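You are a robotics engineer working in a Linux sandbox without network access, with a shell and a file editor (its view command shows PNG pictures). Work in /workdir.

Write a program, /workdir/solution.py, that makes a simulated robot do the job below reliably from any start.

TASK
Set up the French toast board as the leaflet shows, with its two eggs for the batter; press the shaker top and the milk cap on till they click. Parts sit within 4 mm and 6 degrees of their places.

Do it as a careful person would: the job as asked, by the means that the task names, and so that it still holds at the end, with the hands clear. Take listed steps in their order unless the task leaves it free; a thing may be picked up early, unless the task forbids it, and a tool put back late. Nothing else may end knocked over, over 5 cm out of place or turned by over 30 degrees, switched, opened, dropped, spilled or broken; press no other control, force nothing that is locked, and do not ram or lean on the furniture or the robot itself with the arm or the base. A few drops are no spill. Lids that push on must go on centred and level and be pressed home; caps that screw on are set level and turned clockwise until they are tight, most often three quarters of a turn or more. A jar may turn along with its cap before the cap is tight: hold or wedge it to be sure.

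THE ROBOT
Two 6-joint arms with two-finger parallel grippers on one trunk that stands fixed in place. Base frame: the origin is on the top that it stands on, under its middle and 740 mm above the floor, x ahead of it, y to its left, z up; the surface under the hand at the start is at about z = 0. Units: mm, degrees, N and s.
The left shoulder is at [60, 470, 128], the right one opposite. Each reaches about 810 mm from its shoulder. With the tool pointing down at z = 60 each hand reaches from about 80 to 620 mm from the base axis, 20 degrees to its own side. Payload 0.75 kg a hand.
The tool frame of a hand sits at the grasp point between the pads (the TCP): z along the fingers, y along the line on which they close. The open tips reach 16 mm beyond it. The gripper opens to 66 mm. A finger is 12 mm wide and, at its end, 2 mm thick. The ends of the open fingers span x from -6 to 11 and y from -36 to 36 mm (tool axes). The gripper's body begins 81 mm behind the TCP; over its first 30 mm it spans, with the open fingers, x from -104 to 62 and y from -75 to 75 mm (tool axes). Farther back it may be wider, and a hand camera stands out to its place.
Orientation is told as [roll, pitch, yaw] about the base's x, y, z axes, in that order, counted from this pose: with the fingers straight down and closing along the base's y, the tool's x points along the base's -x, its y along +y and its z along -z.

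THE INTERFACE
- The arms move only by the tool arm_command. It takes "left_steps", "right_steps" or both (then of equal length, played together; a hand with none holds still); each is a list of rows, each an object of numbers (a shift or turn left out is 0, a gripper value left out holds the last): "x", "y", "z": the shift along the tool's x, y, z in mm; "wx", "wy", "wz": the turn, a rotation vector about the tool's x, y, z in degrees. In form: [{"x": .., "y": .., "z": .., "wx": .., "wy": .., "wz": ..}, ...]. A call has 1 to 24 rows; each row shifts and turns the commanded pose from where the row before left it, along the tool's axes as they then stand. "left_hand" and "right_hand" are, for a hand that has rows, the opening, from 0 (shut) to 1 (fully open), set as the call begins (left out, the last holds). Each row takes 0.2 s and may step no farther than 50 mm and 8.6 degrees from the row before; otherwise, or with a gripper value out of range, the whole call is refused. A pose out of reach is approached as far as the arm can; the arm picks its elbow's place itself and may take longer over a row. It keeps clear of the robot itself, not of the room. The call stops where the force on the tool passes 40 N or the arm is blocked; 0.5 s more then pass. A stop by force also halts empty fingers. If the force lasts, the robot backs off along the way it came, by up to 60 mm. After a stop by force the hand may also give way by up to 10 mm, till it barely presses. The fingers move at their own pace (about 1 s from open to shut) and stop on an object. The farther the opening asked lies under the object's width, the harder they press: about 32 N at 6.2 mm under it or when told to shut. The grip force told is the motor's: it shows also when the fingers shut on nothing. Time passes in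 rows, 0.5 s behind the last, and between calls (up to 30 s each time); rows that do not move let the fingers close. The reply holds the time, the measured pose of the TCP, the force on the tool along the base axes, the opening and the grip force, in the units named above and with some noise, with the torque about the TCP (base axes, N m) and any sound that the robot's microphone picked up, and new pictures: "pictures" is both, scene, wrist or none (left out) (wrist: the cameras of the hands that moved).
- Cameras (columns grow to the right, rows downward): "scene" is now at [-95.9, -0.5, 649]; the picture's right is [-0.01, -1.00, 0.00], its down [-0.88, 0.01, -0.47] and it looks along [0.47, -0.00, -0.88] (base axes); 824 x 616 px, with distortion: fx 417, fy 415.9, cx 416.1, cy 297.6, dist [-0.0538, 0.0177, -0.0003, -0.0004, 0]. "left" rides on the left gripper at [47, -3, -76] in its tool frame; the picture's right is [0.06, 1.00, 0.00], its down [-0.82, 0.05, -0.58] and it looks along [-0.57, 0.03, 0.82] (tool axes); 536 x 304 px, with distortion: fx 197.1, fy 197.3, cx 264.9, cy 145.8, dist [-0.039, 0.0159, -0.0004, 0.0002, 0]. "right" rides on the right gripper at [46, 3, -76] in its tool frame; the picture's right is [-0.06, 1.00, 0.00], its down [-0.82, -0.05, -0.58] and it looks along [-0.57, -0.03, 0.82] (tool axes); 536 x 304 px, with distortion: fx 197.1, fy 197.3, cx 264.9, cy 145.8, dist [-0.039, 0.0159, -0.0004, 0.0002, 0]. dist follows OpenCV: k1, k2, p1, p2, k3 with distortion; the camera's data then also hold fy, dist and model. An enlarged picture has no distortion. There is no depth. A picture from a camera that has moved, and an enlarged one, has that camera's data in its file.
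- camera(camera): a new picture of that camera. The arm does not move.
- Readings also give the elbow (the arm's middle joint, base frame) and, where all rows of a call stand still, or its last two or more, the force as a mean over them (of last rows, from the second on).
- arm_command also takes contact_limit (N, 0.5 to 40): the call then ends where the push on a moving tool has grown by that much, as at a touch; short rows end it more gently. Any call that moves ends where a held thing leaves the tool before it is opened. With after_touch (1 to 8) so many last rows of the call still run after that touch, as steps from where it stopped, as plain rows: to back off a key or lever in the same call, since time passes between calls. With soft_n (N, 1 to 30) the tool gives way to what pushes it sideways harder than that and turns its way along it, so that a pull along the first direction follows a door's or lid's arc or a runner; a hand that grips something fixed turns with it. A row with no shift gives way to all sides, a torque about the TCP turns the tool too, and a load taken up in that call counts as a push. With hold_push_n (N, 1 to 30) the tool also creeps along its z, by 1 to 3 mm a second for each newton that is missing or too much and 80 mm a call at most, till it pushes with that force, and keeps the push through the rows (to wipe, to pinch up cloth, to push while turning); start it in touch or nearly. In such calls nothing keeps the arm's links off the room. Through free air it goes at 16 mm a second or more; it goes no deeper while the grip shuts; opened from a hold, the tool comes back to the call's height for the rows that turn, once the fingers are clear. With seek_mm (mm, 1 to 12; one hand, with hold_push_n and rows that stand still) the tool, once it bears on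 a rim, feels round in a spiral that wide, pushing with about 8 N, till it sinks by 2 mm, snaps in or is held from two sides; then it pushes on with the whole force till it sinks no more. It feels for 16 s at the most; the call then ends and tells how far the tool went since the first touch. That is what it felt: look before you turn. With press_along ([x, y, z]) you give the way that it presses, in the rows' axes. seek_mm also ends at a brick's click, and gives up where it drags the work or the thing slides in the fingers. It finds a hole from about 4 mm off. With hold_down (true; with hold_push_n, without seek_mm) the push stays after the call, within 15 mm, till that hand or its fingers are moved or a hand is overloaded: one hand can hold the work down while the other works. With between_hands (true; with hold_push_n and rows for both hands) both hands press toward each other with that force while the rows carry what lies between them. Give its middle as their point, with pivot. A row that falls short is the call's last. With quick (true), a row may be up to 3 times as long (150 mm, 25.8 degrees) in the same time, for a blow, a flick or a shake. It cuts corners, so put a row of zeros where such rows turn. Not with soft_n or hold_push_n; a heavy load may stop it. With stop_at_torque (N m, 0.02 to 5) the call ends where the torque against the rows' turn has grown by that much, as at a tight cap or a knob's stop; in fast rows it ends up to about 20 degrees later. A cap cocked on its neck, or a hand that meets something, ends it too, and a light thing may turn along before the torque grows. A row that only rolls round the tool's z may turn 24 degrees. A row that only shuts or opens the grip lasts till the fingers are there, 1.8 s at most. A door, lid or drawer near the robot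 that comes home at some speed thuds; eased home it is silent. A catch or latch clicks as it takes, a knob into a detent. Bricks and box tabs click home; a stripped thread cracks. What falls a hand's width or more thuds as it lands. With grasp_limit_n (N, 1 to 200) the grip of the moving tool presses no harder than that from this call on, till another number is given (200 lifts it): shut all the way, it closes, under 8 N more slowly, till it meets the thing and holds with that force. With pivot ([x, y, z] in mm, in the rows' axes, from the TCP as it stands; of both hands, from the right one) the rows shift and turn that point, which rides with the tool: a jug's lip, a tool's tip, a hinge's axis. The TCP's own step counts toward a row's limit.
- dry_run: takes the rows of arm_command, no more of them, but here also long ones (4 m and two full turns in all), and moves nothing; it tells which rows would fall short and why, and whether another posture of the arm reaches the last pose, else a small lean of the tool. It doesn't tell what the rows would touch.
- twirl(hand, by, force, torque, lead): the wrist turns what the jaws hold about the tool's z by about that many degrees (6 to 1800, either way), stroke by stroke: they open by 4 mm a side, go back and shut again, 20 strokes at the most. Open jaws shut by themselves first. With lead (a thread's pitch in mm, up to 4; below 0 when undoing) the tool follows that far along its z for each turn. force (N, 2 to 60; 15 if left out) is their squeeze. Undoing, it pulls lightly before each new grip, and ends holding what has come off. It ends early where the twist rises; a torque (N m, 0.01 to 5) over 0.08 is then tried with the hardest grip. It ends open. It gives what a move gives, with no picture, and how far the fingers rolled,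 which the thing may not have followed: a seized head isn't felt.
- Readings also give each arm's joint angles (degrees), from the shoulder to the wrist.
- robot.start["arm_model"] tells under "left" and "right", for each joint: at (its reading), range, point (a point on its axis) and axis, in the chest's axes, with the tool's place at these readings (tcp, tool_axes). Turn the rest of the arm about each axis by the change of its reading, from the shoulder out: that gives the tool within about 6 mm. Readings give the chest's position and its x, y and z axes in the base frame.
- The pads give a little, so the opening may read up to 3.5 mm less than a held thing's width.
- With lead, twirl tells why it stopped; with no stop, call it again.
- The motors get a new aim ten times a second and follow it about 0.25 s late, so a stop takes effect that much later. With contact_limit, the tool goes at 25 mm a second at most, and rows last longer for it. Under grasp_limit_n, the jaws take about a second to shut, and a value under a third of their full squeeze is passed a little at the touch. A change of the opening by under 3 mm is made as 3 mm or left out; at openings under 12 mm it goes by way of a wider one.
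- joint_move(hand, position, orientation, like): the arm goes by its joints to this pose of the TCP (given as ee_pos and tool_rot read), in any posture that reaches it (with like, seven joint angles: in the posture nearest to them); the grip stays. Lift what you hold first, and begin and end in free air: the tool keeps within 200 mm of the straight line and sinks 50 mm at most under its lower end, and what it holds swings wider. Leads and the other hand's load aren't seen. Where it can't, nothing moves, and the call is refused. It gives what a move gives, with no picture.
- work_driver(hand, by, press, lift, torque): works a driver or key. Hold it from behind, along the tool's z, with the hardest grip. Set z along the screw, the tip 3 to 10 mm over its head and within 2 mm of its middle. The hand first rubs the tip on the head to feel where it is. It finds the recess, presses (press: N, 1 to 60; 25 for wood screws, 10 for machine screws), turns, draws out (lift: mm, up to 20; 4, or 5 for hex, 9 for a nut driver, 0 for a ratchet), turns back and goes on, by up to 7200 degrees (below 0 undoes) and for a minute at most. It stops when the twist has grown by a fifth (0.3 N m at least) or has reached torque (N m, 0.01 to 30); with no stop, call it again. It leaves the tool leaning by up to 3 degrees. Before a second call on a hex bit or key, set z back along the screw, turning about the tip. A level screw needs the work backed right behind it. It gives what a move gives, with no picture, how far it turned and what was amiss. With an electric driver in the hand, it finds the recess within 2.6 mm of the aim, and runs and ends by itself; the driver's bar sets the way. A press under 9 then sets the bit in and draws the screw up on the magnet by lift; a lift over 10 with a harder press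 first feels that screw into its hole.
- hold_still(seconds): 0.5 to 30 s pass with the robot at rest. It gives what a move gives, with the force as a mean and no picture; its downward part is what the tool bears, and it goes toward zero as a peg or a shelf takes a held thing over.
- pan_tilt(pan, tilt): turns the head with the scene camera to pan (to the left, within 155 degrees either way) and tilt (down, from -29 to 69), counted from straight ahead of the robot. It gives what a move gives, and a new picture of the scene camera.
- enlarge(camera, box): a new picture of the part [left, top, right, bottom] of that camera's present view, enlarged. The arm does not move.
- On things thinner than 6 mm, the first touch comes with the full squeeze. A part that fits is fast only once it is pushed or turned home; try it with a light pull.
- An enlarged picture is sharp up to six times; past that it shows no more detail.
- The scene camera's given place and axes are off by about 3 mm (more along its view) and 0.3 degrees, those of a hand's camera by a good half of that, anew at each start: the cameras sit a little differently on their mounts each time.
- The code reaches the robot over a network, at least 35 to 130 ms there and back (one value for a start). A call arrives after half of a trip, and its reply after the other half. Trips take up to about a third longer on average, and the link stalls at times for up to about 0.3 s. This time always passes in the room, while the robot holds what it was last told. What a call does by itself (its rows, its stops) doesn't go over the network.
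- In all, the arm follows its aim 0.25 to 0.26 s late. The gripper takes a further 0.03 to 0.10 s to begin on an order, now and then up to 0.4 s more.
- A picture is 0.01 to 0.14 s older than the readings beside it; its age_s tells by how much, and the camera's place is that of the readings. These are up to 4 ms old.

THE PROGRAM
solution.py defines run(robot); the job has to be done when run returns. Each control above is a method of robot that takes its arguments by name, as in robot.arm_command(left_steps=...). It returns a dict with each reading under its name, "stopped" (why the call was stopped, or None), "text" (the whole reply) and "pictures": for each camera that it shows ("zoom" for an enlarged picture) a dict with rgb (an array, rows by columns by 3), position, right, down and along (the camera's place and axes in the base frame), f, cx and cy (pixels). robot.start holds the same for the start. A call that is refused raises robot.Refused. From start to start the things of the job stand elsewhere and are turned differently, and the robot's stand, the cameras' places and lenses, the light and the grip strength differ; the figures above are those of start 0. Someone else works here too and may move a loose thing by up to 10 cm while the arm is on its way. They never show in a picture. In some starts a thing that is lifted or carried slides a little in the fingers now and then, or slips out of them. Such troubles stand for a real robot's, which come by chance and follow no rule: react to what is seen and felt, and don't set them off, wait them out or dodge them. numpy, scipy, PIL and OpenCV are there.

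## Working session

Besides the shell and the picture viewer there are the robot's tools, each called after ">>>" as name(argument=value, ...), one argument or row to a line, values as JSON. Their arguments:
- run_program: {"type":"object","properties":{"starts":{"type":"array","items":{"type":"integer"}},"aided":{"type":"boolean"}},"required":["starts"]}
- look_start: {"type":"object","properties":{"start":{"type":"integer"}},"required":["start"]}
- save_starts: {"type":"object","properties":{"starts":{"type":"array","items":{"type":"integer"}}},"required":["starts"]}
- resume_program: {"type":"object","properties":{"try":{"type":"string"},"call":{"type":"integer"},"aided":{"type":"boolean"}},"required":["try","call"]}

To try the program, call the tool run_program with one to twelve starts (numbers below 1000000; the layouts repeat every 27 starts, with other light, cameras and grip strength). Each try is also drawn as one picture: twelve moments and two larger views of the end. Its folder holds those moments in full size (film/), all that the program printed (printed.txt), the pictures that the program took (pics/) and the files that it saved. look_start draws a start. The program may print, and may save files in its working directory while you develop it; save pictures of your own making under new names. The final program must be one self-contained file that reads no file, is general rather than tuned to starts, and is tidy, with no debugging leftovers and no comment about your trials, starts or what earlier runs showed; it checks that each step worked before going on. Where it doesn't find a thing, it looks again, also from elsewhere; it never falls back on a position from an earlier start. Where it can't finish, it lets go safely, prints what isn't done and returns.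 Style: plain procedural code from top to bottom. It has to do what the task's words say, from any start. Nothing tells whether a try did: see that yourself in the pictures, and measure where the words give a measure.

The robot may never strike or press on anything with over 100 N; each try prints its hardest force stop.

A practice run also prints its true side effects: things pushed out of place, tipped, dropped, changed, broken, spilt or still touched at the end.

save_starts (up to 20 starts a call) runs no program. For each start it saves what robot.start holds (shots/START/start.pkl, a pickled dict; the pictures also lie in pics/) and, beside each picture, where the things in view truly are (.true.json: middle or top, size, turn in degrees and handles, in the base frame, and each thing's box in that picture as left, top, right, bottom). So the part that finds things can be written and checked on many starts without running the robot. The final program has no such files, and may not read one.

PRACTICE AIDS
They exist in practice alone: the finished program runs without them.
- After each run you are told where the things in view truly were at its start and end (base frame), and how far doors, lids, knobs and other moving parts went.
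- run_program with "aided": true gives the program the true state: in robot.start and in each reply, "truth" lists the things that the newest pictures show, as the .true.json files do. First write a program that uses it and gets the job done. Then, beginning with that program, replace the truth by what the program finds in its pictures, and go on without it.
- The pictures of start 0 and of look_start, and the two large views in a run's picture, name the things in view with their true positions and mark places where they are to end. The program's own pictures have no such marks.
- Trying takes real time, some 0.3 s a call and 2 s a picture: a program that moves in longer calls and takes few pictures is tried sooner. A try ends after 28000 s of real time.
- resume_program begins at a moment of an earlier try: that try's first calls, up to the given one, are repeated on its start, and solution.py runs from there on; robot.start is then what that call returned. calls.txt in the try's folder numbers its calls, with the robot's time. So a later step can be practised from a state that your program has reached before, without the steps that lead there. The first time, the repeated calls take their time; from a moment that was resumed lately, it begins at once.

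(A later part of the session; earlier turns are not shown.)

```bash
cd /workdir; sed -n 420,840p solution.py
```

```text
    for k in (*range(7, 24, 2), *range(37, 54, 2)):
        across = unit(np.cross(TUB_RIM[k + 1] - TUB_RIM[k - 1], TUB_RIM[k] - TUB_FOOT[k]))
        down = unit(across * across[2] - [0, 0, 1])
        site = pose(TUB_RIM[k] + 12 * down, np.column_stack([np.cross(across, down), across, down]))
        grips += grips_at(site, (-45, -30, -15, 0, 15, 30, 45), 11)
    return grips


def axis(*heights):
    return box((-2, 2), (-2, 2), heights)


def kind(form, colours, period, holds=(), spare_holds=(), squeeze=200, spins=True, rests=((0, 0),), falls=(),
         belt=None, play=3):
    """Colours are pairs of a colour and points that show it; the middle of the first is the mark.
    The thing looks the same after a turn by its period (0: any turn), and spins if it fits its place
    at any turn. Holds are pairs of a width and grips, the best first; spare ones are a last resort.
    Rests are pairs of a tilt and a height over the ground at which it is laid out, falls further tilts
    that it may have after a slip. The belt of a bottle runs round it through its labels. Play is how far
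    it may spin in the fingers."""
    return Record(form=form, colours=colours, mark=colours[0][1].mean(0), period=period, holds=holds,
                  spare_holds=spare_holds, squeeze=squeeze, spins=spins, rests=rests, falls=falls, belt=belt,
                  play=play if period else 0.01, middle=np.array([0, 0, form.points[:, 2].max() / 2]))


def holds_for(sort, frame):
    """The holds for a thing with this pose. One that has fallen over is taken by its middle, wherever it is slim."""
    holds, points = [], apply(frame, sort.form.points)
    if sort.falls and tilt(frame[:3, 2]) > 20:
        lengthwise = np.degrees(np.arctan2(frame[1, 2], frame[0, 2]))
        for angle, below in product((0, 20, -20, 90, 45, -45), (10.5, 7)):
            site = pose(apply(frame, sort.middle), turn([0, 0, lengthwise + angle]) @ DOWN)
            width = np.ptp(points @ site[:3, 1])
            if width < 58 and (angle == 0 or sort.form is EGG):
                holds.append((width, grips_at(inverse(frame) @ site, range(-60, 61, 10), below)))
    return [*holds, *sort.holds]


def tumbled(sort, frame, leans, step):
    """The pose, tilted about the thing's middle by each of these angles and toward all sides."""
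    return [frame @ motion(np.r_[0, 0, 0, turn([0, 0, side]) @ [0, lean, 0]], sort.middle)
            for lean in leans for side in range(0, 360, step)]


def resting(sort, lean, yaw):
    """The pose, so tilted and turned, with the mark over the origin and the lowest point at z = 0."""
    frame = pose(rotation=turn([0, 0, yaw]) @ turn([0, lean, 0])) @ pose(-sort.mark)
    return raised(frame, -apply(frame, sort.form.points)[:, 2].min())


def along_tray(out):
    return np.vstack([box((-104 - out, 104 + out), range(-135, 136, 45), (2,)),
                      box(range(-80, 81, 40), (-154 - out, 154 + out), (2,))])


KINDS = {
    "board": kind(BOARD, [(WOOD, axis(30))], 360),
    "tray": kind(TRAY, [(SLATE, box((-85, 0, 85), range(-135, 136, 54), (4,))), (COOL, along_tray(-12)),
                        (WOOD, along_tray(14))], 180),
    "tub": kind(TUB, [(GREEN, ring(50, 35, across=32)[::5])], 180, [(2, rim_grips())],
                spins=False, falls=(20,)),
    "vanilla": kind(VANILLA, [(RED, axis(80, 86))], 180, [(22, round_grips(82, 10))],
                    falls=TOPPLED, belt=lathe((17.1, 22.5), (17.1, 43))),
    "cap": kind(CAP, [(BLUE, ring(12, 8)[::10])], 0, [(41, round_grips(10, 8)), (41, round_grips(11, 2.3))]),
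    "shaker": kind(SHAKER, [(BROWN, axis(62, 72, 78))], 90, [(34, round_grips(76, 6.5))],
                   spins=False, falls=TOPPLED),
    "milk": kind(MILK, [(WHITE, axis(75, 90, 105))], 180, [(35, round_grips(106, 12))],
                 falls=TOPPLED, belt=lathe((26, 27), (26, 53))),
    "egg": kind(EGG, [(WHITE, ring(8, 32)[::10])], 0, [(44, round_grips(26, 10.5))],
                squeeze=9, falls=(45, 90)),
    "fork": kind(FORK, [(BLACK, axis(9, 27, 45, 63, 81)), (WHITE, box((0,), (-1, 1), (105, 120, 128, 135)))], 180,
                 [(2.5, round_grips(166, 12, (0, 12, 22, 32, 42, 52), (90, 270))),
                  (14.6, side_grips(56, 8.5, (52, 45, 38, 28, 15))),
                  (14.6, side_grips(56, 5.8, (52, 45, 38, 28, 15), 5))],
                 [*((14.6, side_grips(height, 5.8, (45, 30, 15, 0, -20, -40))) for height in (75, 50, 22)),
                  (5.8, side_grips(110, 5.5, (45, 30, 15, 0, -20, -40), 180))],
                 rests=((90, 6.7), (90, 0)), play=8),
    "top": kind(TOP, [(STEEL, ring(12, 14)[::10])], 0, [(39.4, round_grips(12, 8.5)), (39.4, round_grips(14, 4.5))]),
}


# The arms. Joints are waist, shoulder, elbow, forearm roll, wrist pitch and wrist roll.

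LIMITS = np.array([[-170, 170], [-95, 66], [24, 165], [-165, 165], [12, 120], [-168, 168]])
DEAD_BAND = np.array([0.24, 0, 0.4, 0.08, 0.08, 0.22])
STIFFNESS = np.array([43, 265, 227, 10, 37, 10]) * 1000.0  # N mm per radian
# Spread of the joints' offsets, the arm's stand and the camera's mount, and its growth per look
ERROR_SPREAD = np.array([1.5, 0.8, 0.8, 3, 2, 2, 4, 4, 1, 0.1, 0.1, 0.4, 1.2, 1.2, 1.2, 0.2, 0.2, 0.2])
ERROR_DRIFT = np.array([0.05, 0.08, 0.08, 0.1, 0.1, 0.1, 0.4, 0.4, 0.4, *[0] * 9])
STAND = shape(blocks=[lathe((112, 0), (112, 24)), lathe((68, 0), (68, 165))])
UPPER_ARM = shape(blocks=[box((-22, 22), (-30, 30), (120, 320)), box((-22, 85), (-35, 35), (275, 325))])
FOREARM = shape(blocks=[box((-25, 25), (-30, 30), (0, 320))])


def make_arm(name, side, park):
    return Record(name=name, side=side, shoulder=np.array([60, 470 * side, 128]), park=pose(park, DOWN),
                  errors=np.zeros(18), covariance=np.diag(ERROR_SPREAD ** 2), way=np.zeros(6),
                  sag=np.array([0, 0.25, -0.5, 0, 0, 0]), held=None)


def links(arm, joints):
    """The frames of upper arm, forearm and tool at these joint readings."""
    upper = pose(arm.shoulder, turn([0, 0, -arm.side * joints[0]]) @ turn([0, joints[1], 0]))
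    fore = upper @ pose([59.55, 0, 300], turn([0, joints[2], 0]))
    wrist = turn([0, 0, -arm.side * joints[3]]) @ turn([0, joints[4], 0]) @ turn([0, 0, -arm.side * joints[5]])
    return upper, fore, fore @ pose([0, 0, 300], wrist) @ pose([0, 0, 199.7])


def solve(arm, tool, least_bend=0):
    """The joint readings at which the tool reads as this pose, or the nearest to it."""
    x, y, z = tool[:3, 3] - 199.7 * tool[:3, 2] - arm.shoulder
    bend = np.arccos(np.clip((x * x + y * y + z * z - 305.85 ** 2 - 300 ** 2) / (600 * 305.85), -1, 1))
    bend = max(bend, np.radians(least_bend))
    lean = np.arctan2(np.hypot(x, y), z) - np.arctan2(300 * np.sin(bend), 305.85 + 300 * np.cos(bend))
    waist, lean, bend = np.degrees([np.arctan2(y, x), lean, bend])
    wrist = (turn([0, 0, waist]) @ turn([0, lean + bend, 0])).T @ tool[:3, :3]
    forearm, roll = np.degrees(np.arctan2([wrist[1, 2], wrist[2, 1]], [wrist[0, 2], -wrist[2, 0]]))
    return np.array([-arm.side * waist, lean - 11.23, bend + 11.23,
                     -arm.side * forearm, tilt(wrist[:, 2]), -arm.side * roll])


def true_tool(arm, joints, errors):
    return motion(errors[6:12], arm.shoulder) @ links(arm, joints + errors[:6])[2]


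def tool_pose(arm):
    return true_tool(arm, arm.joints, arm.errors)


def joints_for(arm, tool):
    """The joint readings at which the tool truly has this pose."""
    return solve(arm, inverse(motion(arm.errors[6:12], arm.shoulder)) @ tool, 7) - arm.errors[:6]


def camera_correction(arm, errors):
    mount = motion(errors[12:], np.array([47, 0, -76]))
    return true_tool(arm, arm.joints, errors) @ mount @ inverse(links(arm, arm.joints)[2])


def arm_bodies(arm):
    upper, fore, _ = links(arm, arm.joints + arm.errors[:6])
    return [(STAND, pose(arm.shoulder * [1, 1, 0])), (UPPER_ARM, upper), (FOREARM, fore),
            (shape(blocks=fingers(arm.gap) + GRIPPER_BODY), tool_pose(arm))]


def read(job, reply):
    for arm in job.arms:
        rotation = Rotation.from_euler("xyz", reply[f"{arm.name}_tool_rot"], degrees=True).as_matrix()
        arm.joints = solve(arm, pose(reply[f"{arm.name}_ee_pos"], rotation @ DOWN))
        arm.gap = reply[f"{arm.name}_finger_gap"]
    job.clicks += any(sound in str(reply.get("heard")) for sound in ("click", "snap"))
    return reply


def lead(arm, joints, way):
    """How far the command has to lead joints that move this way. The shoulder's load grows with the reach."""
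    reach = np.hypot(*(apply(links(arm, joints)[1], [0, 0, 300]) - arm.shoulder)[:2])
    return arm.sag + DEAD_BAND * way + [0, reach * (1.35 * way[1] - 3) / 1000, 0, 0, 0, 0]


def aim_for(arm, joints, before):
    """The command that brings the joints here, allowing for their sag and friction."""
    arm.way = np.where(np.abs(joints - before) > 0.02, np.sign(joints - before), arm.way)
    return np.maximum(joints + lead(arm, joints, arm.way), LIMITS[:, 0] - 8)


def arrive(job, arm, aim, reply, gain=1):
    """Takes in the reply to a move, and this share of the miss as sag."""
    read(job, reply)
    stopped = "out of reach" if "out of reach" in reply["text"] else reply["stopped"]
    arm.aim = arm.joints + lead(arm, arm.joints, np.zeros(6)) if stopped else aim
    if arm.held is not None and ("left the tool" in str(reply["stopped"]) or arm.gap < arm.least_gap):
        arm.held = None
        raise Setback(f"the {arm.name} hand has lost its hold")
    if stopped:
        raise Setback(f"the {arm.name} arm was stopped: {stopped}")
    arm.sag = arm.sag + gain * (aim - arm.joints - lead(arm, arm.joints, arm.way))
    return reply


def swing(job, arm, tool):
    """Goes to this pose by the joints, in legs so short that the robot takes no way of its own."""
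    goal = joints_for(arm, tool)
    legs = int(np.abs(goal - arm.joints)[:5].max() / 60) + 1
    for joints in np.linspace(arm.joints, goal, legs + 1)[1:]:
        aim = aim_for(arm, joints, arm.joints)
        order = links(arm, aim)[2]
        angles = Rotation.from_matrix(order[:3, :3] @ DOWN).as_euler("xyz", degrees=True)
        reply = job.robot.joint_move(hand=arm.name, position=order[:3, 3].tolist(),
                                     orientation=angles.tolist(), like=np.insert(aim, 2, 0).tolist())
        arrive(job, arm, aim, reply)


def rows_through(arm, aims):
    """The rows that take the command through these joint angles."""
    tools, rows = [links(arm, aim)[2] for aim in (arm.aim, *aims)], []
    for start, end in zip(tools, tools[1:]):
        rows.append(dict(zip(("x", "y", "z", "wx", "wy", "wz"), twist_of(inverse(start) @ end, np.zeros(3)).tolist())))
    return rows


def follow(job, arm, path, gain=1, **options):
    """Leads the tool through these true poses."""
    path = list(path)
    while path:
        aims, before = [arm.aim], arm.joints
        while path and len(aims) < 20:
            joints = joints_for(arm, path.pop(0))
            aim, before = aim_for(arm, joints, before), joints
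            pieces = int(span(links(arm, aims[-1])[2], links(arm, aim)[2]) / 40) + 1
            aims += list(np.linspace(aims[-1], aim, pieces + 1)[1:])
        reply = job.robot.arm_command(**{f"{arm.name}_steps": rows_through(arm, aims[1:])}, **options)
        arrive(job, arm, aim, reply, gain)
    return reply


def in_reach(job, arm, tool):
    """Asks the robot whether the arm can swing to above this pose and go down to it."""
    above, *below = (joints_for(arm, raised(tool, height)) for height in (50, 25, -4))
    rows = rows_through(arm, [*np.linspace(arm.aim, above, 14)[1:], *below])
    return "fall short" not in job.robot.dry_run(**{f"{arm.name}_steps": rows})["text"]


def glide(job, arm, tool, stride=18, **options):
    return follow(job, arm, paced([tool_pose(arm), tool], stride), **options)


def settle(job, arm, tool, tolerance):
    for _ in range(6):
        miss = twist_of(tool @ inverse(tool_pose(arm)), tool[:3, 3])
        if np.linalg.norm(miss[:3]) < tolerance and np.linalg.norm(miss[3:]) < 1:
            return
        follow(job, arm, between(tool_pose(arm), tool, (0.5, 1)), 0.6)


def park(job, arm):
    swing(job, arm, arm.park)


def set_fingers(job, arm, gap, squeeze=200):
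    return read(job, job.robot.arm_command(**{f"{arm.name}_steps": [{}] * 7, f"{arm.name}_hand": gap / 66},
                                           grasp_limit_n=squeeze))


# Finding things. A thing whose place isn't known has the pose None.

REGIONS = [box((40, 600), ys, (0, 60)) for ys in ((100, 620), (-320, 320), (-620, -100))]
# How far a thing's tilt is in doubt, once it is measured and after it may have fallen
KNOWN_LEAN, ANY_LEAN = 0.2, 9


def body(thing):
    return thing.kind.form, thing.pose


def known_bodies(job, but=None):
    return [body(thing) for thing in job.things if thing.pose is not None and thing is not but]


def robot_bodies(job):
    return [part for arm in job.arms for part in arm_bodies(arm)]


def scene_view(job, points):
    """An enlarged view of the scene camera that takes in these points."""
    whole = job.whole
    local = (points - whole["position"]) @ np.column_stack([whole["right"], whole["down"], whole["along"]])
    flat = local[:, :2] / local[:, 2:]
    flat *= 1 + whole["dist"][0] * (flat ** 2).sum(1, keepdims=True)
    pixels, size = flat * whole["f"] + [whole["cx"], whole["cy"]], np.array(whole["rgb"].shape[1::-1])
    half = size * np.clip(((np.ptp(pixels, axis=0) + 24) / size).max(), 1 / 6, 1) / 2
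    middle = np.clip((pixels.min(0) + pixels.max(0)) / 2, half, size - half)
    reply = job.robot.enlarge(camera="scene", box=[int(x) for x in (*middle - half, *middle + half)])
    return make_view(reply["pictures"]["zoom"], job.level)


def close_view(job, thing, frame):
    return scene_view(job, apply(frame, thing.kind.form.points))


def hand_view(job, arm, but=None):
    """The view of the hand's camera. Where it sees the known things corrects the arm's errors."""
    read(job, job.robot.hold_still(seconds=0.5))
    picture = job.robot.enlarge(camera=arm.name, box=[48, 0, 488, 250])["pictures"]["zoom"]
    correction, pivot = camera_correction(arm, arm.errors), tool_pose(arm)[:3, 3]
    view = make_view(picture, correction)
    rates = np.column_stack([twist_of(correction @ inverse(camera_correction(arm, arm.errors + nudge)), pivot)
                             for nudge in np.eye(18) / 100]) * 100
    root = np.linalg.cholesky(arm.covariance + np.diag(ERROR_DRIFT ** 2))
    others = arm_bodies(arm)[3:]
    if arm.held is not None or but is not None and but.pose is not None:
        others.append((but.kind.form, but.pose if arm.held is None else tool_pose(arm) @ arm.held))
    fit = match([view], known_bodies(job, but), others, pivot, rates @ root)
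    if fit.share > 0.5 and fit.count > 40:
        arm.errors = arm.errors + root @ fit.amounts
        arm.covariance = root @ fit.covariance @ root.T
        view.frame = camera_correction(arm, arm.errors) @ inverse(correction) @ view.frame
    return view


def outline_score(views, form, frame, others):
    """How well the outline of a thing that is turned like this fits each view, here or nearby."""
    total = 0
    for view in views:
        points, normals, _ = edge_points(view, [(form, frame)], others)
        shifts = box(np.arange(-4, 4.1, 0.5), np.arange(-4, 4.1, 0.5), (0,)) @ view.frame[:3, :3].T
        if len(points) >= 10:
            total += alignment(view.grain, project(view, points + shifts[:, None]), normals).mean(1).max()
    return total / len(views)


def fit_thing(job, thing, guess, views, shift, lift, lean, spin):
    """The pose that fits the views, within about these mm and degrees of the guess, and how well.
    Trust is the milder measure, for a thing that is expected there: bare metal may not show.
    An egg looks much alike whichever way it lies, so if its tilt is in doubt, all tilts are tried."""
    sort, others = thing.kind, known_bodies(job, thing) + robot_bodies(job)
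    fit = match(views, [(sort.form, guess)], others, apply(guess, sort.mark),
                np.diag([shift, shift, lift, lean, lean, spin]))
    if sort.form is EGG and lean >= 1 and 0.2 < fit.share < 0.95:
        frames = tumbled(sort, fit.change @ guess, range(20, 180, 15), 20)
        best = fit.share + outline_score(views, EGG, fit.change @ guess, others) + 0.14
        for frame in sorted(frames, key=lambda frame: -outline_score(views, EGG, frame, others))[:6]:
            other = match(views, [(EGG, frame)], others, apply(frame, sort.middle), np.diag([2.5] * 3 + [6] * 3))
            worth = other.share + outline_score(views, EGG, other.change @ frame, others)
            if worth > best:
                best, fit, guess = worth, other, frame
    share, outline = (fit.share, fit.outline) if fit.count >= 20 else (0, 0)
    return Record(pose=fit.change @ guess, share=share, trust=max(share, outline - 0.1))


def label_contrast(view, sort, frame, others):
    """How much the labels of a bottle with this pose differ from the bare wall between them."""
    points = apply(frame, sort.belt)
    pixels, sight = project(view, points), unit(view.frame[:3, 3] - points)
    facing = (unit(sort.belt * [1, 1, 0]) @ frame[:3, :3].T * sight).sum(1)
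    shown = (facing > 0.15) & in_picture(view, pixels) & ~hidden(points, view.frame[:3, 3], others)
    printed = np.abs(unit(sort.belt[shown, :2])[:, 1]) > 0.5
    if printed.all() or not printed.any():
        return 0
    tones = np.log(sample(view.image, pixels))[shown]
    return printed.var() * shown.sum() * np.sum((tones[printed].mean(0) - tones[~printed].mean(0)) ** 2)


def best_turned(job, thing, frame, views):
    sort, others = thing.kind, known_bodies(job, thing) + robot_bodies(job)
    frames = [frame @ yawed(angle) for angle in range(0, sort.period or 1, 3)]
    if sort.belt is None:
        return max(frames, key=lambda turned: agreement(views, [(sort.form, turned)], others).sum())
    return max(frames, key=lambda turned: sum(label_contrast(view, sort, turned, others) for view in views))


def table_tone(views):
    grid = box(range(80, 520, 10), range(-560, 560, 10), (0,))
    colours = np.vstack([sample(view.image, project(view, grid))[in_picture(view, project(view, grid))]
                         for view in views])
    reddest = colours[:, 0] > np.percentile(colours[:, 0], 60)
    return np.log(np.median(colours[reddest], axis=0) - 10)


def has_colour(values, table, colour):
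    tone = (np.log(values - 10) - table) @ np.array([[1, 0, 0], [-1, -1, 1], [0, 1, 0]])
    low, high = np.transpose(colour)
    return ((tone > low) & (tone < high)).all(-1)


def colour_shares(view, table, sort, frame, shifts):
    """For each shift of a thing from this pose, the share of its colours that the view shows."""
    return np.mean([has_colour(sample(view.image, project(view, apply(frame, points) + shifts[:, None])),
                               table, colour).mean(1) for colour, points in sort.colours], axis=0)


def free_spots(job, sort, step):
    """Points of a grid on the table, the trays and the board, where a thing of this kind may be."""
    grid = box(np.arange(-20, 640, step), np.arange(-640, 640, step), (0,))
    ground = relief([body(thing) for thing in job.things if thing.pose is not None and not thing.kind.holds])
    if not sort.holds:
        return grid[height_at(cv2.dilate(ground, np.ones((50, 50))), grid) == 0]
    grid[:, 2] = height_at(ground, grid)
    return grid[height_at(relief(known_bodies(job)), grid) <= grid[:, 2]]


def guesses(job, sort, rests, view, table):
    """Poses at which the view shows the colours and outline of this kind, with scores and handicaps."""
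    eye, size = view.frame[:3, 3], np.ptp(sort.form.points, axis=0).max()
    step, turn_step = (3, 1000 / size if size > 150 else 15) if sort.holds else (8, 3)
    stride = step * view.f / (1.15 * eye[2])
    coloured = has_colour(view.image, table, sort.colours[0][0]).astype(np.float32)
    coloured = cv2.blur(coloured, (int((4 if sort.holds else 20) * stride) + 1,) * 2)
    grain = cv2.GaussianBlur(view.grain, (0, 0), stride / 2.5)
    grid, found = free_spots(job, sort, step), []
    for lean, foot in rests:
        rise = foot + apply(resting(sort, lean, 0), sort.mark)[2]
        handicap = 0.12 * ((lean, foot) != rests[0])
        spots = grid + [0, 0, rise]
        pixels = project(view, spots)
        columns, rows = np.clip(pixels.round().astype(int), 0, view.size - 1).T
        spots = spots[in_picture(view, pixels, 5 * stride) & (coloured[rows, columns] > 0.2)]
        if sort.holds:
            spots = spots[~hidden(spots, eye, known_bodies(job) + robot_bodies(job))]
        patches = spots[:, :2] // (40 * step) @ [1000, 1]
        for patch in np.unique(patches):
            group = spots[patches == patch]
            middle, trials = group.mean(0), []
            for yaw in np.arange(0, 360 if lean % 180 else sort.period or 1, turn_step):
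                frame = pose(middle + [0, 0, foot - rise]) @ resting(sort, lean, yaw)
                shares = colour_shares(view, table, sort, frame, group - middle)
                shifts, shares = (group - middle)[shares > 0.35], shares[shares > 0.35]
                if not len(shifts):
                    continue
                points, normals, _ = edge_points(view, [(sort.form, frame)], (), 2 * stride)
                if len(points) >= 10:
                    scores = alignment(grain, project(view, points + shifts[:, None]), normals).sum(1)
                    scores = scores / (len(points) + 5) + shares / 2
                    trials.append((scores.max() - handicap, pose(shifts[scores.argmax()]) @ frame, handicap))
            found += sorted(trials, key=lambda trial: -trial[0])[:1]
    return found


def refine(job, thing, guess, views, lean, any_turn):
    """Fits the thing to close views, if so wished at whatever turn about its own axis."""
    lift, spin = (1.5 + lean / 3, 6) if thing.kind.holds else (0.3, 1.5)
```

```bash
cd /workdir; sed -n 840,1250p solution.py
```

```text
    lift, spin = (1.5 + lean / 3, 6) if thing.kind.holds else (0.3, 1.5)
    fit = fit_thing(job, thing, guess, views, 4, lift, lean, spin)
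    if fit.trust < 0.25:
        return fit
    guess = best_turned(job, thing, fit.pose, views) if any_turn else fit.pose
    return fit_thing(job, thing, guess, views, 2.5, lift / 2, lean, spin / 2)


def strayed(thing, frame):
    """How far this pose is from where the thing was last known to be."""
    return 0 if thing.last is None else np.linalg.norm((frame - thing.last)[:2, 3])


def search(job, thing, views, from_scene):
    """Looks for the thing in the views, and checks the likeliest places more closely."""
    sort, table = thing.kind, table_tone(views)
    rests = [*sort.rests, *((lean, 0) for lean in sort.falls if thing.lean == ANY_LEAN)]
    found = [guess for view in views for guess in guesses(job, sort, rests, view, table)]
    if sort.form is FORK and thing.lean == ANY_LEAN:  # its head may mirror anything and lie at either end
        found += [(score - 0.1, guess @ motion(np.r_[0, 0, 0, 0, 180, 0], sort.mark), handicap)
                  for score, guess, handicap in found]
    found.sort(key=lambda guess: strayed(thing, guess[1]) / 1500 - guess[0])
    best, tried = 0.55 if sort.holds else 0.3, []
    for _, guess, handicap in found:
        if best > 0.85 - 0.04 * len(tried) or len(tried) == 7 + 5 * (thing.lean == ANY_LEAN):
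            break
        if any((np.abs(guess - other)[:3] < [0.3, 0.3, 0.3, 5]).all() for other in tried):
            continue
        tried.append(guess)
        close = [close_view(job, thing, guess), *(thing.glimpses if from_scene else views)]
        fit = refine(job, thing, guess, close, thing.lean, bool(sort.holds))
        best_view = close[0] if from_scene else views[0]
        shown, whole = (len(agreement([best_view], [(sort.form, fit.pose)], others))
                        for others in (known_bodies(job, thing) + robot_bodies(job), ()))
        colours = colour_shares(best_view, table, sort, fit.pose, np.zeros((1, 3)))[0]
        worth = fit.share + (colours - 0.8) * (1 if sort.holds else len(sort.colours)) / 3 - handicap / 2
        if shown > 0.4 * whole and worth > best:
            best, thing.pose = worth, fit.pose


def level_by_board(job, views):
    """Corrects the scene camera so that the board lies flat on the table."""
    board = job.board
    seen = fit_thing(job, board, board.pose, [close_view(job, board, board.pose)], 3, 3, 0.4, 1).pose
    board.pose = pose([*seen[:2, 3], 0]) @ yawed(heading(seen))
    job.level = board.pose @ inverse(seen) @ job.level
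    for view in views:
        view.frame = board.pose @ inverse(seen) @ view.frame


def likeness(job, thing, views):
    """How well the views agree with the thing's pose: 1 if they don't show it, 0 if it has none."""
    if thing.pose is None:
        return 0
    scores = agreement(views, [body(thing)], known_bodies(job, thing) + robot_bodies(job))
    return scores.mean() if len(scores) > 20 else 1


def recheck(job, thing, views):
    """If the thing has moved, fits it anew near where it was or at its seat, or else forgets its pose."""
    before, like = thing.pose, likeness(job, thing, views)
    sure, possible = (0.55, 0.3) if thing.kind.holds else (0.7, 0.7)
    if like >= sure:
        return
    places = [] if before is None else [(before, thing.lean)]
    if thing.tried and seat_pose(thing) is not None:
        turns = range(0, thing.kind.period if thing.kind.spins else 0, 45)
        places += [(seat_pose(thing) @ yawed(angle), 1) for angle in turns or (0,)]
    for guess, lean in places:
        fit = refine(job, thing, guess, [close_view(job, thing, guess), *thing.glimpses], lean, guess is not before)
        thing.pose = fit.pose
        if fit.trust > 0.6 and likeness(job, thing, views) > possible:
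            thing.lean = lean
            return
    thing.pose = before if like > possible else None


def survey(job):
    """Checks with the scene camera that all things are where they were, and finds those that aren't."""
    views = [scene_view(job, region) for region in REGIONS]
    for things in ([job.board], job.trays, job.parts, job.trays):
        for thing in things:
            recheck(job, thing, views)
        for thing in sorted(things, key=lambda thing: list(KINDS).index(thing.name)):
            if thing.pose is None:
                search(job, thing, views, True)
                if thing is job.board and thing.pose is not None:
                    level_by_board(job, views)
            if thing.pose is None and thing.last is not None and thing.kind.holds and thing.lean < ANY_LEAN:
                thing.lean = ANY_LEAN
                search(job, thing, views, True)
            thing.last, thing.glimpses = thing.last if thing.pose is None else thing.pose, []


def seat_pose(thing):
    return None if thing.base.pose is None else thing.base.pose @ thing.seat


# Keeping clear. The room is a map of heights, and hands come and go from above.

CELL, CORNER, MAP_SIZE = 2.5, np.array([-400, -900]), np.array([520, 720])
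MARGINS = (2.5, 7.5, 15)
MAST = shape(blocks=[lathe((62, 0), (62, 35)), lathe((50, 35), (50, 105)),
                     np.vstack([ring(34, 100, (-8, 0)), ring(34, 650, (-130, 0))])])
# The arms stay out of the room behind the board, where the leaflet leans, and beside the right arm
BEHIND = shape(blocks=[np.vstack([box((0, 350), (-270, 270), (0,)), box((160, 350), (-270, 270), (280,))])])
BESIDE = shape(blocks=[box((-390, 880), (-890, -597), (0, 900))])


def cells(points):
    return np.clip(np.round((points[..., :2] - CORNER) / CELL).astype(int), 0, MAP_SIZE - 1)


def height_at(heights, points):
    return heights[tuple(np.moveaxis(cells(points), -1, 0))]


def relief(bodies):
    heights = np.zeros(MAP_SIZE, np.float32)
    for form, frame in bodies:
        for line in form.lines:
            points = apply(frame, line)
            np.maximum.at(heights, tuple(cells(points).T), points[:, 2])
        for solid in form.solids:
            corners = cells(apply(frame, solid.points))
            window = tuple(slice(low, high + 1) for low, high in zip(corners.min(0), corners.max(0)))
            spots = np.moveaxis(np.mgrid[window], 0, -1) * CELL + CORNER
            planes = solid.planes @ inverse(frame)
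            upward = planes[:, 2] > 0
            levels = -(spots @ planes[:, :2].T + planes[:, 3]) / (planes[:, 2] + np.where(upward, 1e-6, -1e-6))
            top, bottom = levels[..., upward].min(-1), levels[..., ~upward].max(-1)
            heights[window] = np.maximum(heights[window], np.where(top > bottom, top, 0))
    return heights


def widened(heights):
    sizes = [2 * round(margin / CELL) + 1 for margin in MARGINS]
    return [cv2.dilate(heights, cv2.getStructuringElement(cv2.MORPH_ELLIPSE, (size, size))) for size in sizes]


def with_bodies(maps, bodies):
    return np.maximum(maps, widened(relief(bodies)))


def obstacles(job, but=None):
    """Height maps of all but this thing, widened by each of the margins."""
    corners = np.zeros((1, 3)) if job.board.pose is None else apply(job.board.pose, BOARD.lines[0])
    behind = pose([max(corners[:, 0].max() + 20, 490), corners[:, 1].mean(), 0])
    fixed = [(MAST, np.eye(4)), (BESIDE, np.eye(4)), (BEHIND, behind)]
    unseen = [(part.kind.form, seat_pose(part)) for part in job.parts
              if part.tried and part.pose is None and part is not but and part.base.pose is not None]
    return widened(relief(known_bodies(job, but) + fixed + unseen + [arm_bodies(arm)[0] for arm in job.arms]))


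def wire(solids, spacing):
    """Points spread over the edges of these convex sets of points."""
    points = []
    for corners in solids:
        for a, b, _ in corners[ConvexHull(corners).simplices][:, [[0, 1, 2], [1, 2, 0], [2, 0, 1]]].reshape(-1, 3, 3):
            points.append(np.linspace(a, b, int(np.linalg.norm(b - a) / spacing * 2) + 2))
    points = np.vstack(points)
    return points[np.unique(points // spacing, axis=0, return_index=True)[1]]


BODY_WIRE = wire(GRIPPER_BODY, 10)
LINK_WIRES = [wire([solid.points for solid in link.solids], 25) for link in (UPPER_ARM, FOREARM)]


def hand_wire(*gaps):
    """Points on the fingers at these openings."""
    solids = [finger for gap in gaps for finger in fingers(gap)]
    return np.vstack([*solids, wire(solids, 4)])


def within_limits(joints, slack=0):
    return ((joints > LIMITS[:, 0] - slack) & (joints < LIMITS[:, 1] + slack)).all()


def room_at(arm, joints, cloud, maps, above):
    """By how many of the margins the arm keeps clear, with the cloud this far above things."""
    if not within_limits(joints):
        return 0
    upper, fore, _ = links(arm, joints + arm.errors[:6])
    tool = true_tool(arm, joints, arm.errors)
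    points = np.vstack([apply(tool, cloud) - [0, 0, above], apply(tool, BODY_WIRE) - [0, 0, above + 5],
                        apply(upper, LINK_WIRES[0]), apply(fore, LINK_WIRES[1])])
    at = tuple(cells(points).T)
    return sum((heights[at] < points[:, 2]).all() for heights in maps)


def strain(arm, tool, cloud, maps):
    """How awkward it is to come straight down to this tool pose; infinite if it can't be done."""
    joints, above = joints_for(arm, tool), joints_for(arm, raised(tool, 60))
    room = room_at(arm, joints, cloud, maps, 0.5)
    if not room or joints[2] < 32 or not room_at(arm, above, cloud, maps, 0.5):
        return np.inf
    spare, stretch = np.minimum(joints - LIMITS[:, 0], LIMITS[:, 1] - joints), max(45 - above[2], 0)
    return (tilt(-tool[:3, 2]) / 40) ** 2 + (3, 1, 0)[room - 1] + np.exp(-spare / 15).sum() * 2 + (stretch / 4) ** 2


def can_swing(arm, tool, cloud, maps, above):
    """Whether the way by the joints between this pose and the park is clear, at first by so much."""
    first, last = joints_for(arm, tool), joints_for(arm, arm.park)
    return all(room_at(arm, first + share * (last - first), cloud, maps, min(above + 300 * share, 25)) >= 2
               for share in np.linspace(0, 1, 30) ** 1.5)


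def way_in(arm, tool, cloud, maps):
    """A pose above this one to which the arm can swing from its park, or None."""
    tools = (raised(tool, height) for height in range(50, 220, 20))
    return next((tool for tool in tools if can_swing(arm, tool, cloud, maps, 25)), None)


def way_out(arm, tool, cloud, maps, bodies):
    """The poses by which the open hand leaves these bodies, so that it can swing to its park, or None."""
    crowded = with_bodies(maps, bodies)
    for back, above in product((raised(tool @ pose([0, 0, -40]), 8), raised(tool, 30)), (25, 5)):
        if all(room_at(arm, joints_for(arm, step), cloud, maps, 0) for step in between(tool, back, (0.3, 0.6, 1))):
            for height in range(20, 200, 20):
                if can_swing(arm, raised(back, height), cloud, crowded, above):
                    return [back, raised(back, height)]
    return None


def level_ways(arm, start, end, may_tumble):
    """Lines of poses from start to end: straight, bowed to either side, and by the joints."""
    shares = np.linspace(0, 1, 36)
    line, side = between(start, end, shares), unit(np.cross([0, 0, 1], (end - start)[:3, 3]))
    ways = [line]
    for bow, phases in product((40, -40, 90, -90, 160, -160), (shares, shares ** 2, (1 - shares) ** 2)):
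        ways.append([pose(side * bow * np.sin(np.pi * phase)) @ tool for phase, tool in zip(phases, line)])
    if may_tumble:
        path = np.linspace(*(joints_for(arm, raised(tool, 40)) for tool in (start, end)), len(shares))
        ways.append([raised(true_tool(arm, joints, arm.errors), -40) for joints in path])
    return ways


def lifted(way, cloud, maps):
    """The line of poses, raised no more than it takes for the hand and its load to pass over things."""
    points = np.array([apply(tool, np.vstack([cloud, BODY_WIRE])) for tool in way])
    marks = milestones(way)
    near, wide = ((height_at(heights, points) + 16 - points[..., 2]).max(1) for heights in maps[1:])
    needs = np.maximum(np.where(np.minimum(marks, marks[-1] - marks) < 25, near, wide), 20)
    lifts = (needs - 0.8 * np.maximum(np.abs(marks - marks[:, None]) - 15, 0)).max(1)
    return [raised(tool, lift) for tool, lift in zip(way, lifts)]


def way_across(arm, start, end, cloud, maps, may_tumble):
    """A clear path for the loaded tool from above the start to above the end, or None. It keeps low."""
    def exposure(way):
        frames = [start, *way, end]
        return np.diff(milestones(frames)) @ [(apply(tool, cloud)[:, 2].min() + 20) ** 2 for tool in frames[1:]]

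    for way in sorted((lifted(way, cloud, maps) for way in level_ways(arm, start, end, may_tumble)), key=exposure):
        joints = np.array([joints_for(arm, tool) for tool in way])
        smooth = np.abs(np.diff(joints, axis=0)).max() < 25
        if smooth and all(room_at(arm, angles, cloud, maps, 10) >= 2 for angles in joints):
            return [way[0], *paced(way)]
    return None


def misturn(sort, angle):
    """By how much a thing that is turned by this angle differs in its turn from one that isn't."""
    return min(angle % sort.period, -angle % sort.period) if sort.period else 0


def count_near(tool, others):
    return sum(span(tool, other) < 100 for other in others)


def move_options(job, thing, origin, seat, grips, cloud, maps):
    """The arms, grips and turns at the seat that can be had, the easiest and best turned first."""
    sort, options = thing.kind, []
    worst = max(misturn(sort, heading(inverse(seat) @ origin)) - 10, 0) if in_place(origin, seat) else 90
    yaws = [yaw for yaw in range(0, 360, 15 if sort.spins else sort.period) if misturn(sort, yaw) <= worst]
    for arm in job.arms:
        strains = {}
        for grip in grips:
            start = origin @ grip
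            failed = count_near(start, thing.failures)
            first = strain(arm, start, cloud, maps) + 4 * failed if failed < 3 else np.inf
            for yaw in yaws if first < np.inf else ():
                end = seat @ yawed(yaw) @ grip
                key = (end.round(1) + 0).tobytes()
                if key not in strains:
                    strains[key] = strain(arm, end, cloud, maps)
                wrong = misturn(sort, yaw)
                swept = np.abs(joints_for(arm, end) - joints_for(arm, start))[3:].max()
                options.append((first + strains[key] + swept / 100 + 8 * (wrong > 0) + wrong / 5, arm, grip, yaw))
    return [option[1:] for option in sorted(options, key=lambda option: option[0]) if option[0] < np.inf]


def tipped(job, seat, shift, depth, lean):
    """A square foot over this seat, leaning on one corner, which is so far shifted and sunk into the hole."""
    way = job.board.pose[:3, :3] @ [1, -1, 0]
    twist = [*(shift * way[:2]), BOARD_TOP - HOLE_FLOOR - depth, *(lean * unit(np.cross([0, 0, 1], way)))]
    return motion(np.array(twist), seat[:3, 3] + 20.8 * way) @ seat


def in_place(frame, seat):
    """Whether a thing with this pose sits on this seat, however it is turned about its own axis."""
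    offset = inverse(seat) @ frame
    return np.linalg.norm(offset[:2, 3]) < 3.7 and abs(offset[2, 3]) < 4 and tilt(offset[:3, 2]) < 6


def unsunk(sort, frame, heights):
    """The pose, raised out of the table or tray if it seems to lie a little below them."""
    lowest, floor = apply(frame, sort.form.points)[:, 2].min(), height_at(heights, apply(frame, sort.mark))
    return raised(frame, max((floor if floor < lowest + 3 else 0) - lowest, 0))


def plan_move(job, thing, origin, seat, final=True, holds=None):
    """The arm, grip and ways that bring the thing from this pose to this seat, or None."""
    form, maps = thing.kind.form, obstacles(job, thing)
    origin = unsunk(thing.kind, origin, maps[0])
    crowded = with_bodies(maps, [(form, origin)])
    load = wire([solid.points for solid in form.solids] + [form.points], 8)
    tips = final and thing.name == "shaker"
    for (width, grips), spare in product(holds or holds_for(thing.kind, origin), (22, 11)):
        gap = min(max(width, 10) + spare, 66)
        cloud, comes, tries = hand_wire(gap, (gap + width) / 2, width), {}, 0
        for arm, grip, yaw in move_options(job, thing, origin, seat, grips, cloud, maps):
            start, goal, key = origin @ grip, seat @ yawed(yaw), (arm.name, id(grip))
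            if key not in comes:
                comes[key] = way_in(arm, start, cloud, crowded) if in_reach(job, arm, start) else None
            if comes[key] is None or tips and strain(arm, tipped(job, goal, 0, 3, 12) @ grip, cloud, maps) == np.inf:
                continue
            if in_place(origin, seat):
                across = paced([raised(start, 2), raised(goal @ grip, 2)])
                across *= all(room_at(arm, joints_for(arm, tool), cloud, maps, 0) for tool in across)
            else:
                loaded = np.vstack([hand_wire(width), apply(inverse(grip), load)])
                across = way_across(arm, start, goal @ grip, loaded, maps, tilt(origin[:3, 2]) > 45)
            if across and way_out(arm, goal @ grip, cloud, maps, [(form, goal)]) and in_reach(job, arm, goal @ grip):
                return Record(arm=arm, grip=grip, width=width, gap=gap, origin=origin, goal=goal, come=comes[key],
                              across=across, tips=tips, entry=thing.entry if final else 8)
            tries += 1
            if tries == 60:
                break
    return None


def relay_spots(job, thing, seat):
    """Poses at which the thing can be left for a new grip: an egg askew in its hole, others on the table."""
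    sort, heights = thing.kind, obstacles(job, thing)[-1]
    if sort.form is EGG:
        return tumbled(sort, seat, (30, 60, 90, 120), 45)
    best = []
    for lean in (sort.rests[0][0], *(sort.falls[-1:] if tilt(thing.pose[:3, 2]) > 45 else ())):
        spots = [pose(spot) @ resting(sort, lean, yaw) for spot in box(range(140, 470, 50), range(-350, 351, 50), (0,))
                 for yaw in (range(0, 360, 45) if lean else (heading(seat),))]
        spots = [spot for spot in spots if not height_at(heights, apply(spot, sort.form.points)).any()]
        best += sorted(spots, key=lambda spot: np.linalg.norm(apply(spot, sort.mark) - [250, 0, 0]))[:100]
    return best


def plan_relay(job, thing, seat, holds=None):
    """A move to a spot from where the thing can be brought to this seat, or None.
    Best is a spot where that still holds if the thing lands a little askew."""
    nudges = np.array([(1, 1, 0, 0, 0, 1), (-1, -1, 0, 0, 0, 1), (1, -1, 0, 0, 0, -1), (-1, 1, 0, 0, 0, -1)]) * 8
    second_best = None
    for spot in relay_spots(job, thing, seat):
        plan = plan_move(job, thing, spot, seat) and plan_move(job, thing, thing.pose, spot, False, holds)
        askew = [motion(nudge, apply(spot, thing.kind.mark)) @ spot @ yawed(nudge[0]) for nudge in nudges]
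        if plan and all(plan_move(job, thing, frame, seat) for frame in askew):
            return plan
        second_best = second_best or plan
    return second_best


def plan_any(job, thing):
    """A move that brings the thing to its seat or on the way there, or None."""
    seat, spare = seat_pose(thing), thing.kind.spare_holds
    for holds in (None, spare) if spare else (None,):
        plan = plan_move(job, thing, thing.pose, seat, True, holds) or plan_relay(job, thing, seat, holds)
        if plan:
            return plan
    return None


def twins(job):
    return [(one, other) for one, other in permutations(job.parts, 2)
            if one.name == other.name and one.pose is not None and other.pose is not None]


def trade(one, other):
    """Gives each of two like parts the other's place to go to."""
    for key in ("pose", "lean", "last", "failures"):
        vars(one)[key], vars(other)[key] = vars(other)[key], vars(one)[key]


def plan_step(job, thing):
    """The next move toward filling this part's place, or None. If need be a like part goes there instead."""
    plan = plan_any(job, thing)
    for one, other in twins(job):
        if plan is None and one is thing:
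            trade(one, other)
            plan = plan_any(job, thing)
            if plan is None:
                trade(one, other)
    return plan


def plan_press(job, lid):
    """The arm and the pose in the lid's frame at which its shut fingers bear on the lid, or None."""
    maps, cloud = obstacles(job, lid), hand_wire(0)
    options = [(strain(arm, lid.pose @ grip, cloud, maps) + 2 * count_near(lid.pose @ grip, lid.presses), arm, grip)
               for arm in job.arms for grip in press_grips(lid.kind.form.points[:, 2].max())]
    for cost, arm, grip in sorted(options, key=lambda option: option[0]):
        come = way_in(arm, lid.pose @ grip, cloud, maps) if cost < np.inf else None
        if come is not None and in_reach(job, arm, lid.pose @ grip):
```

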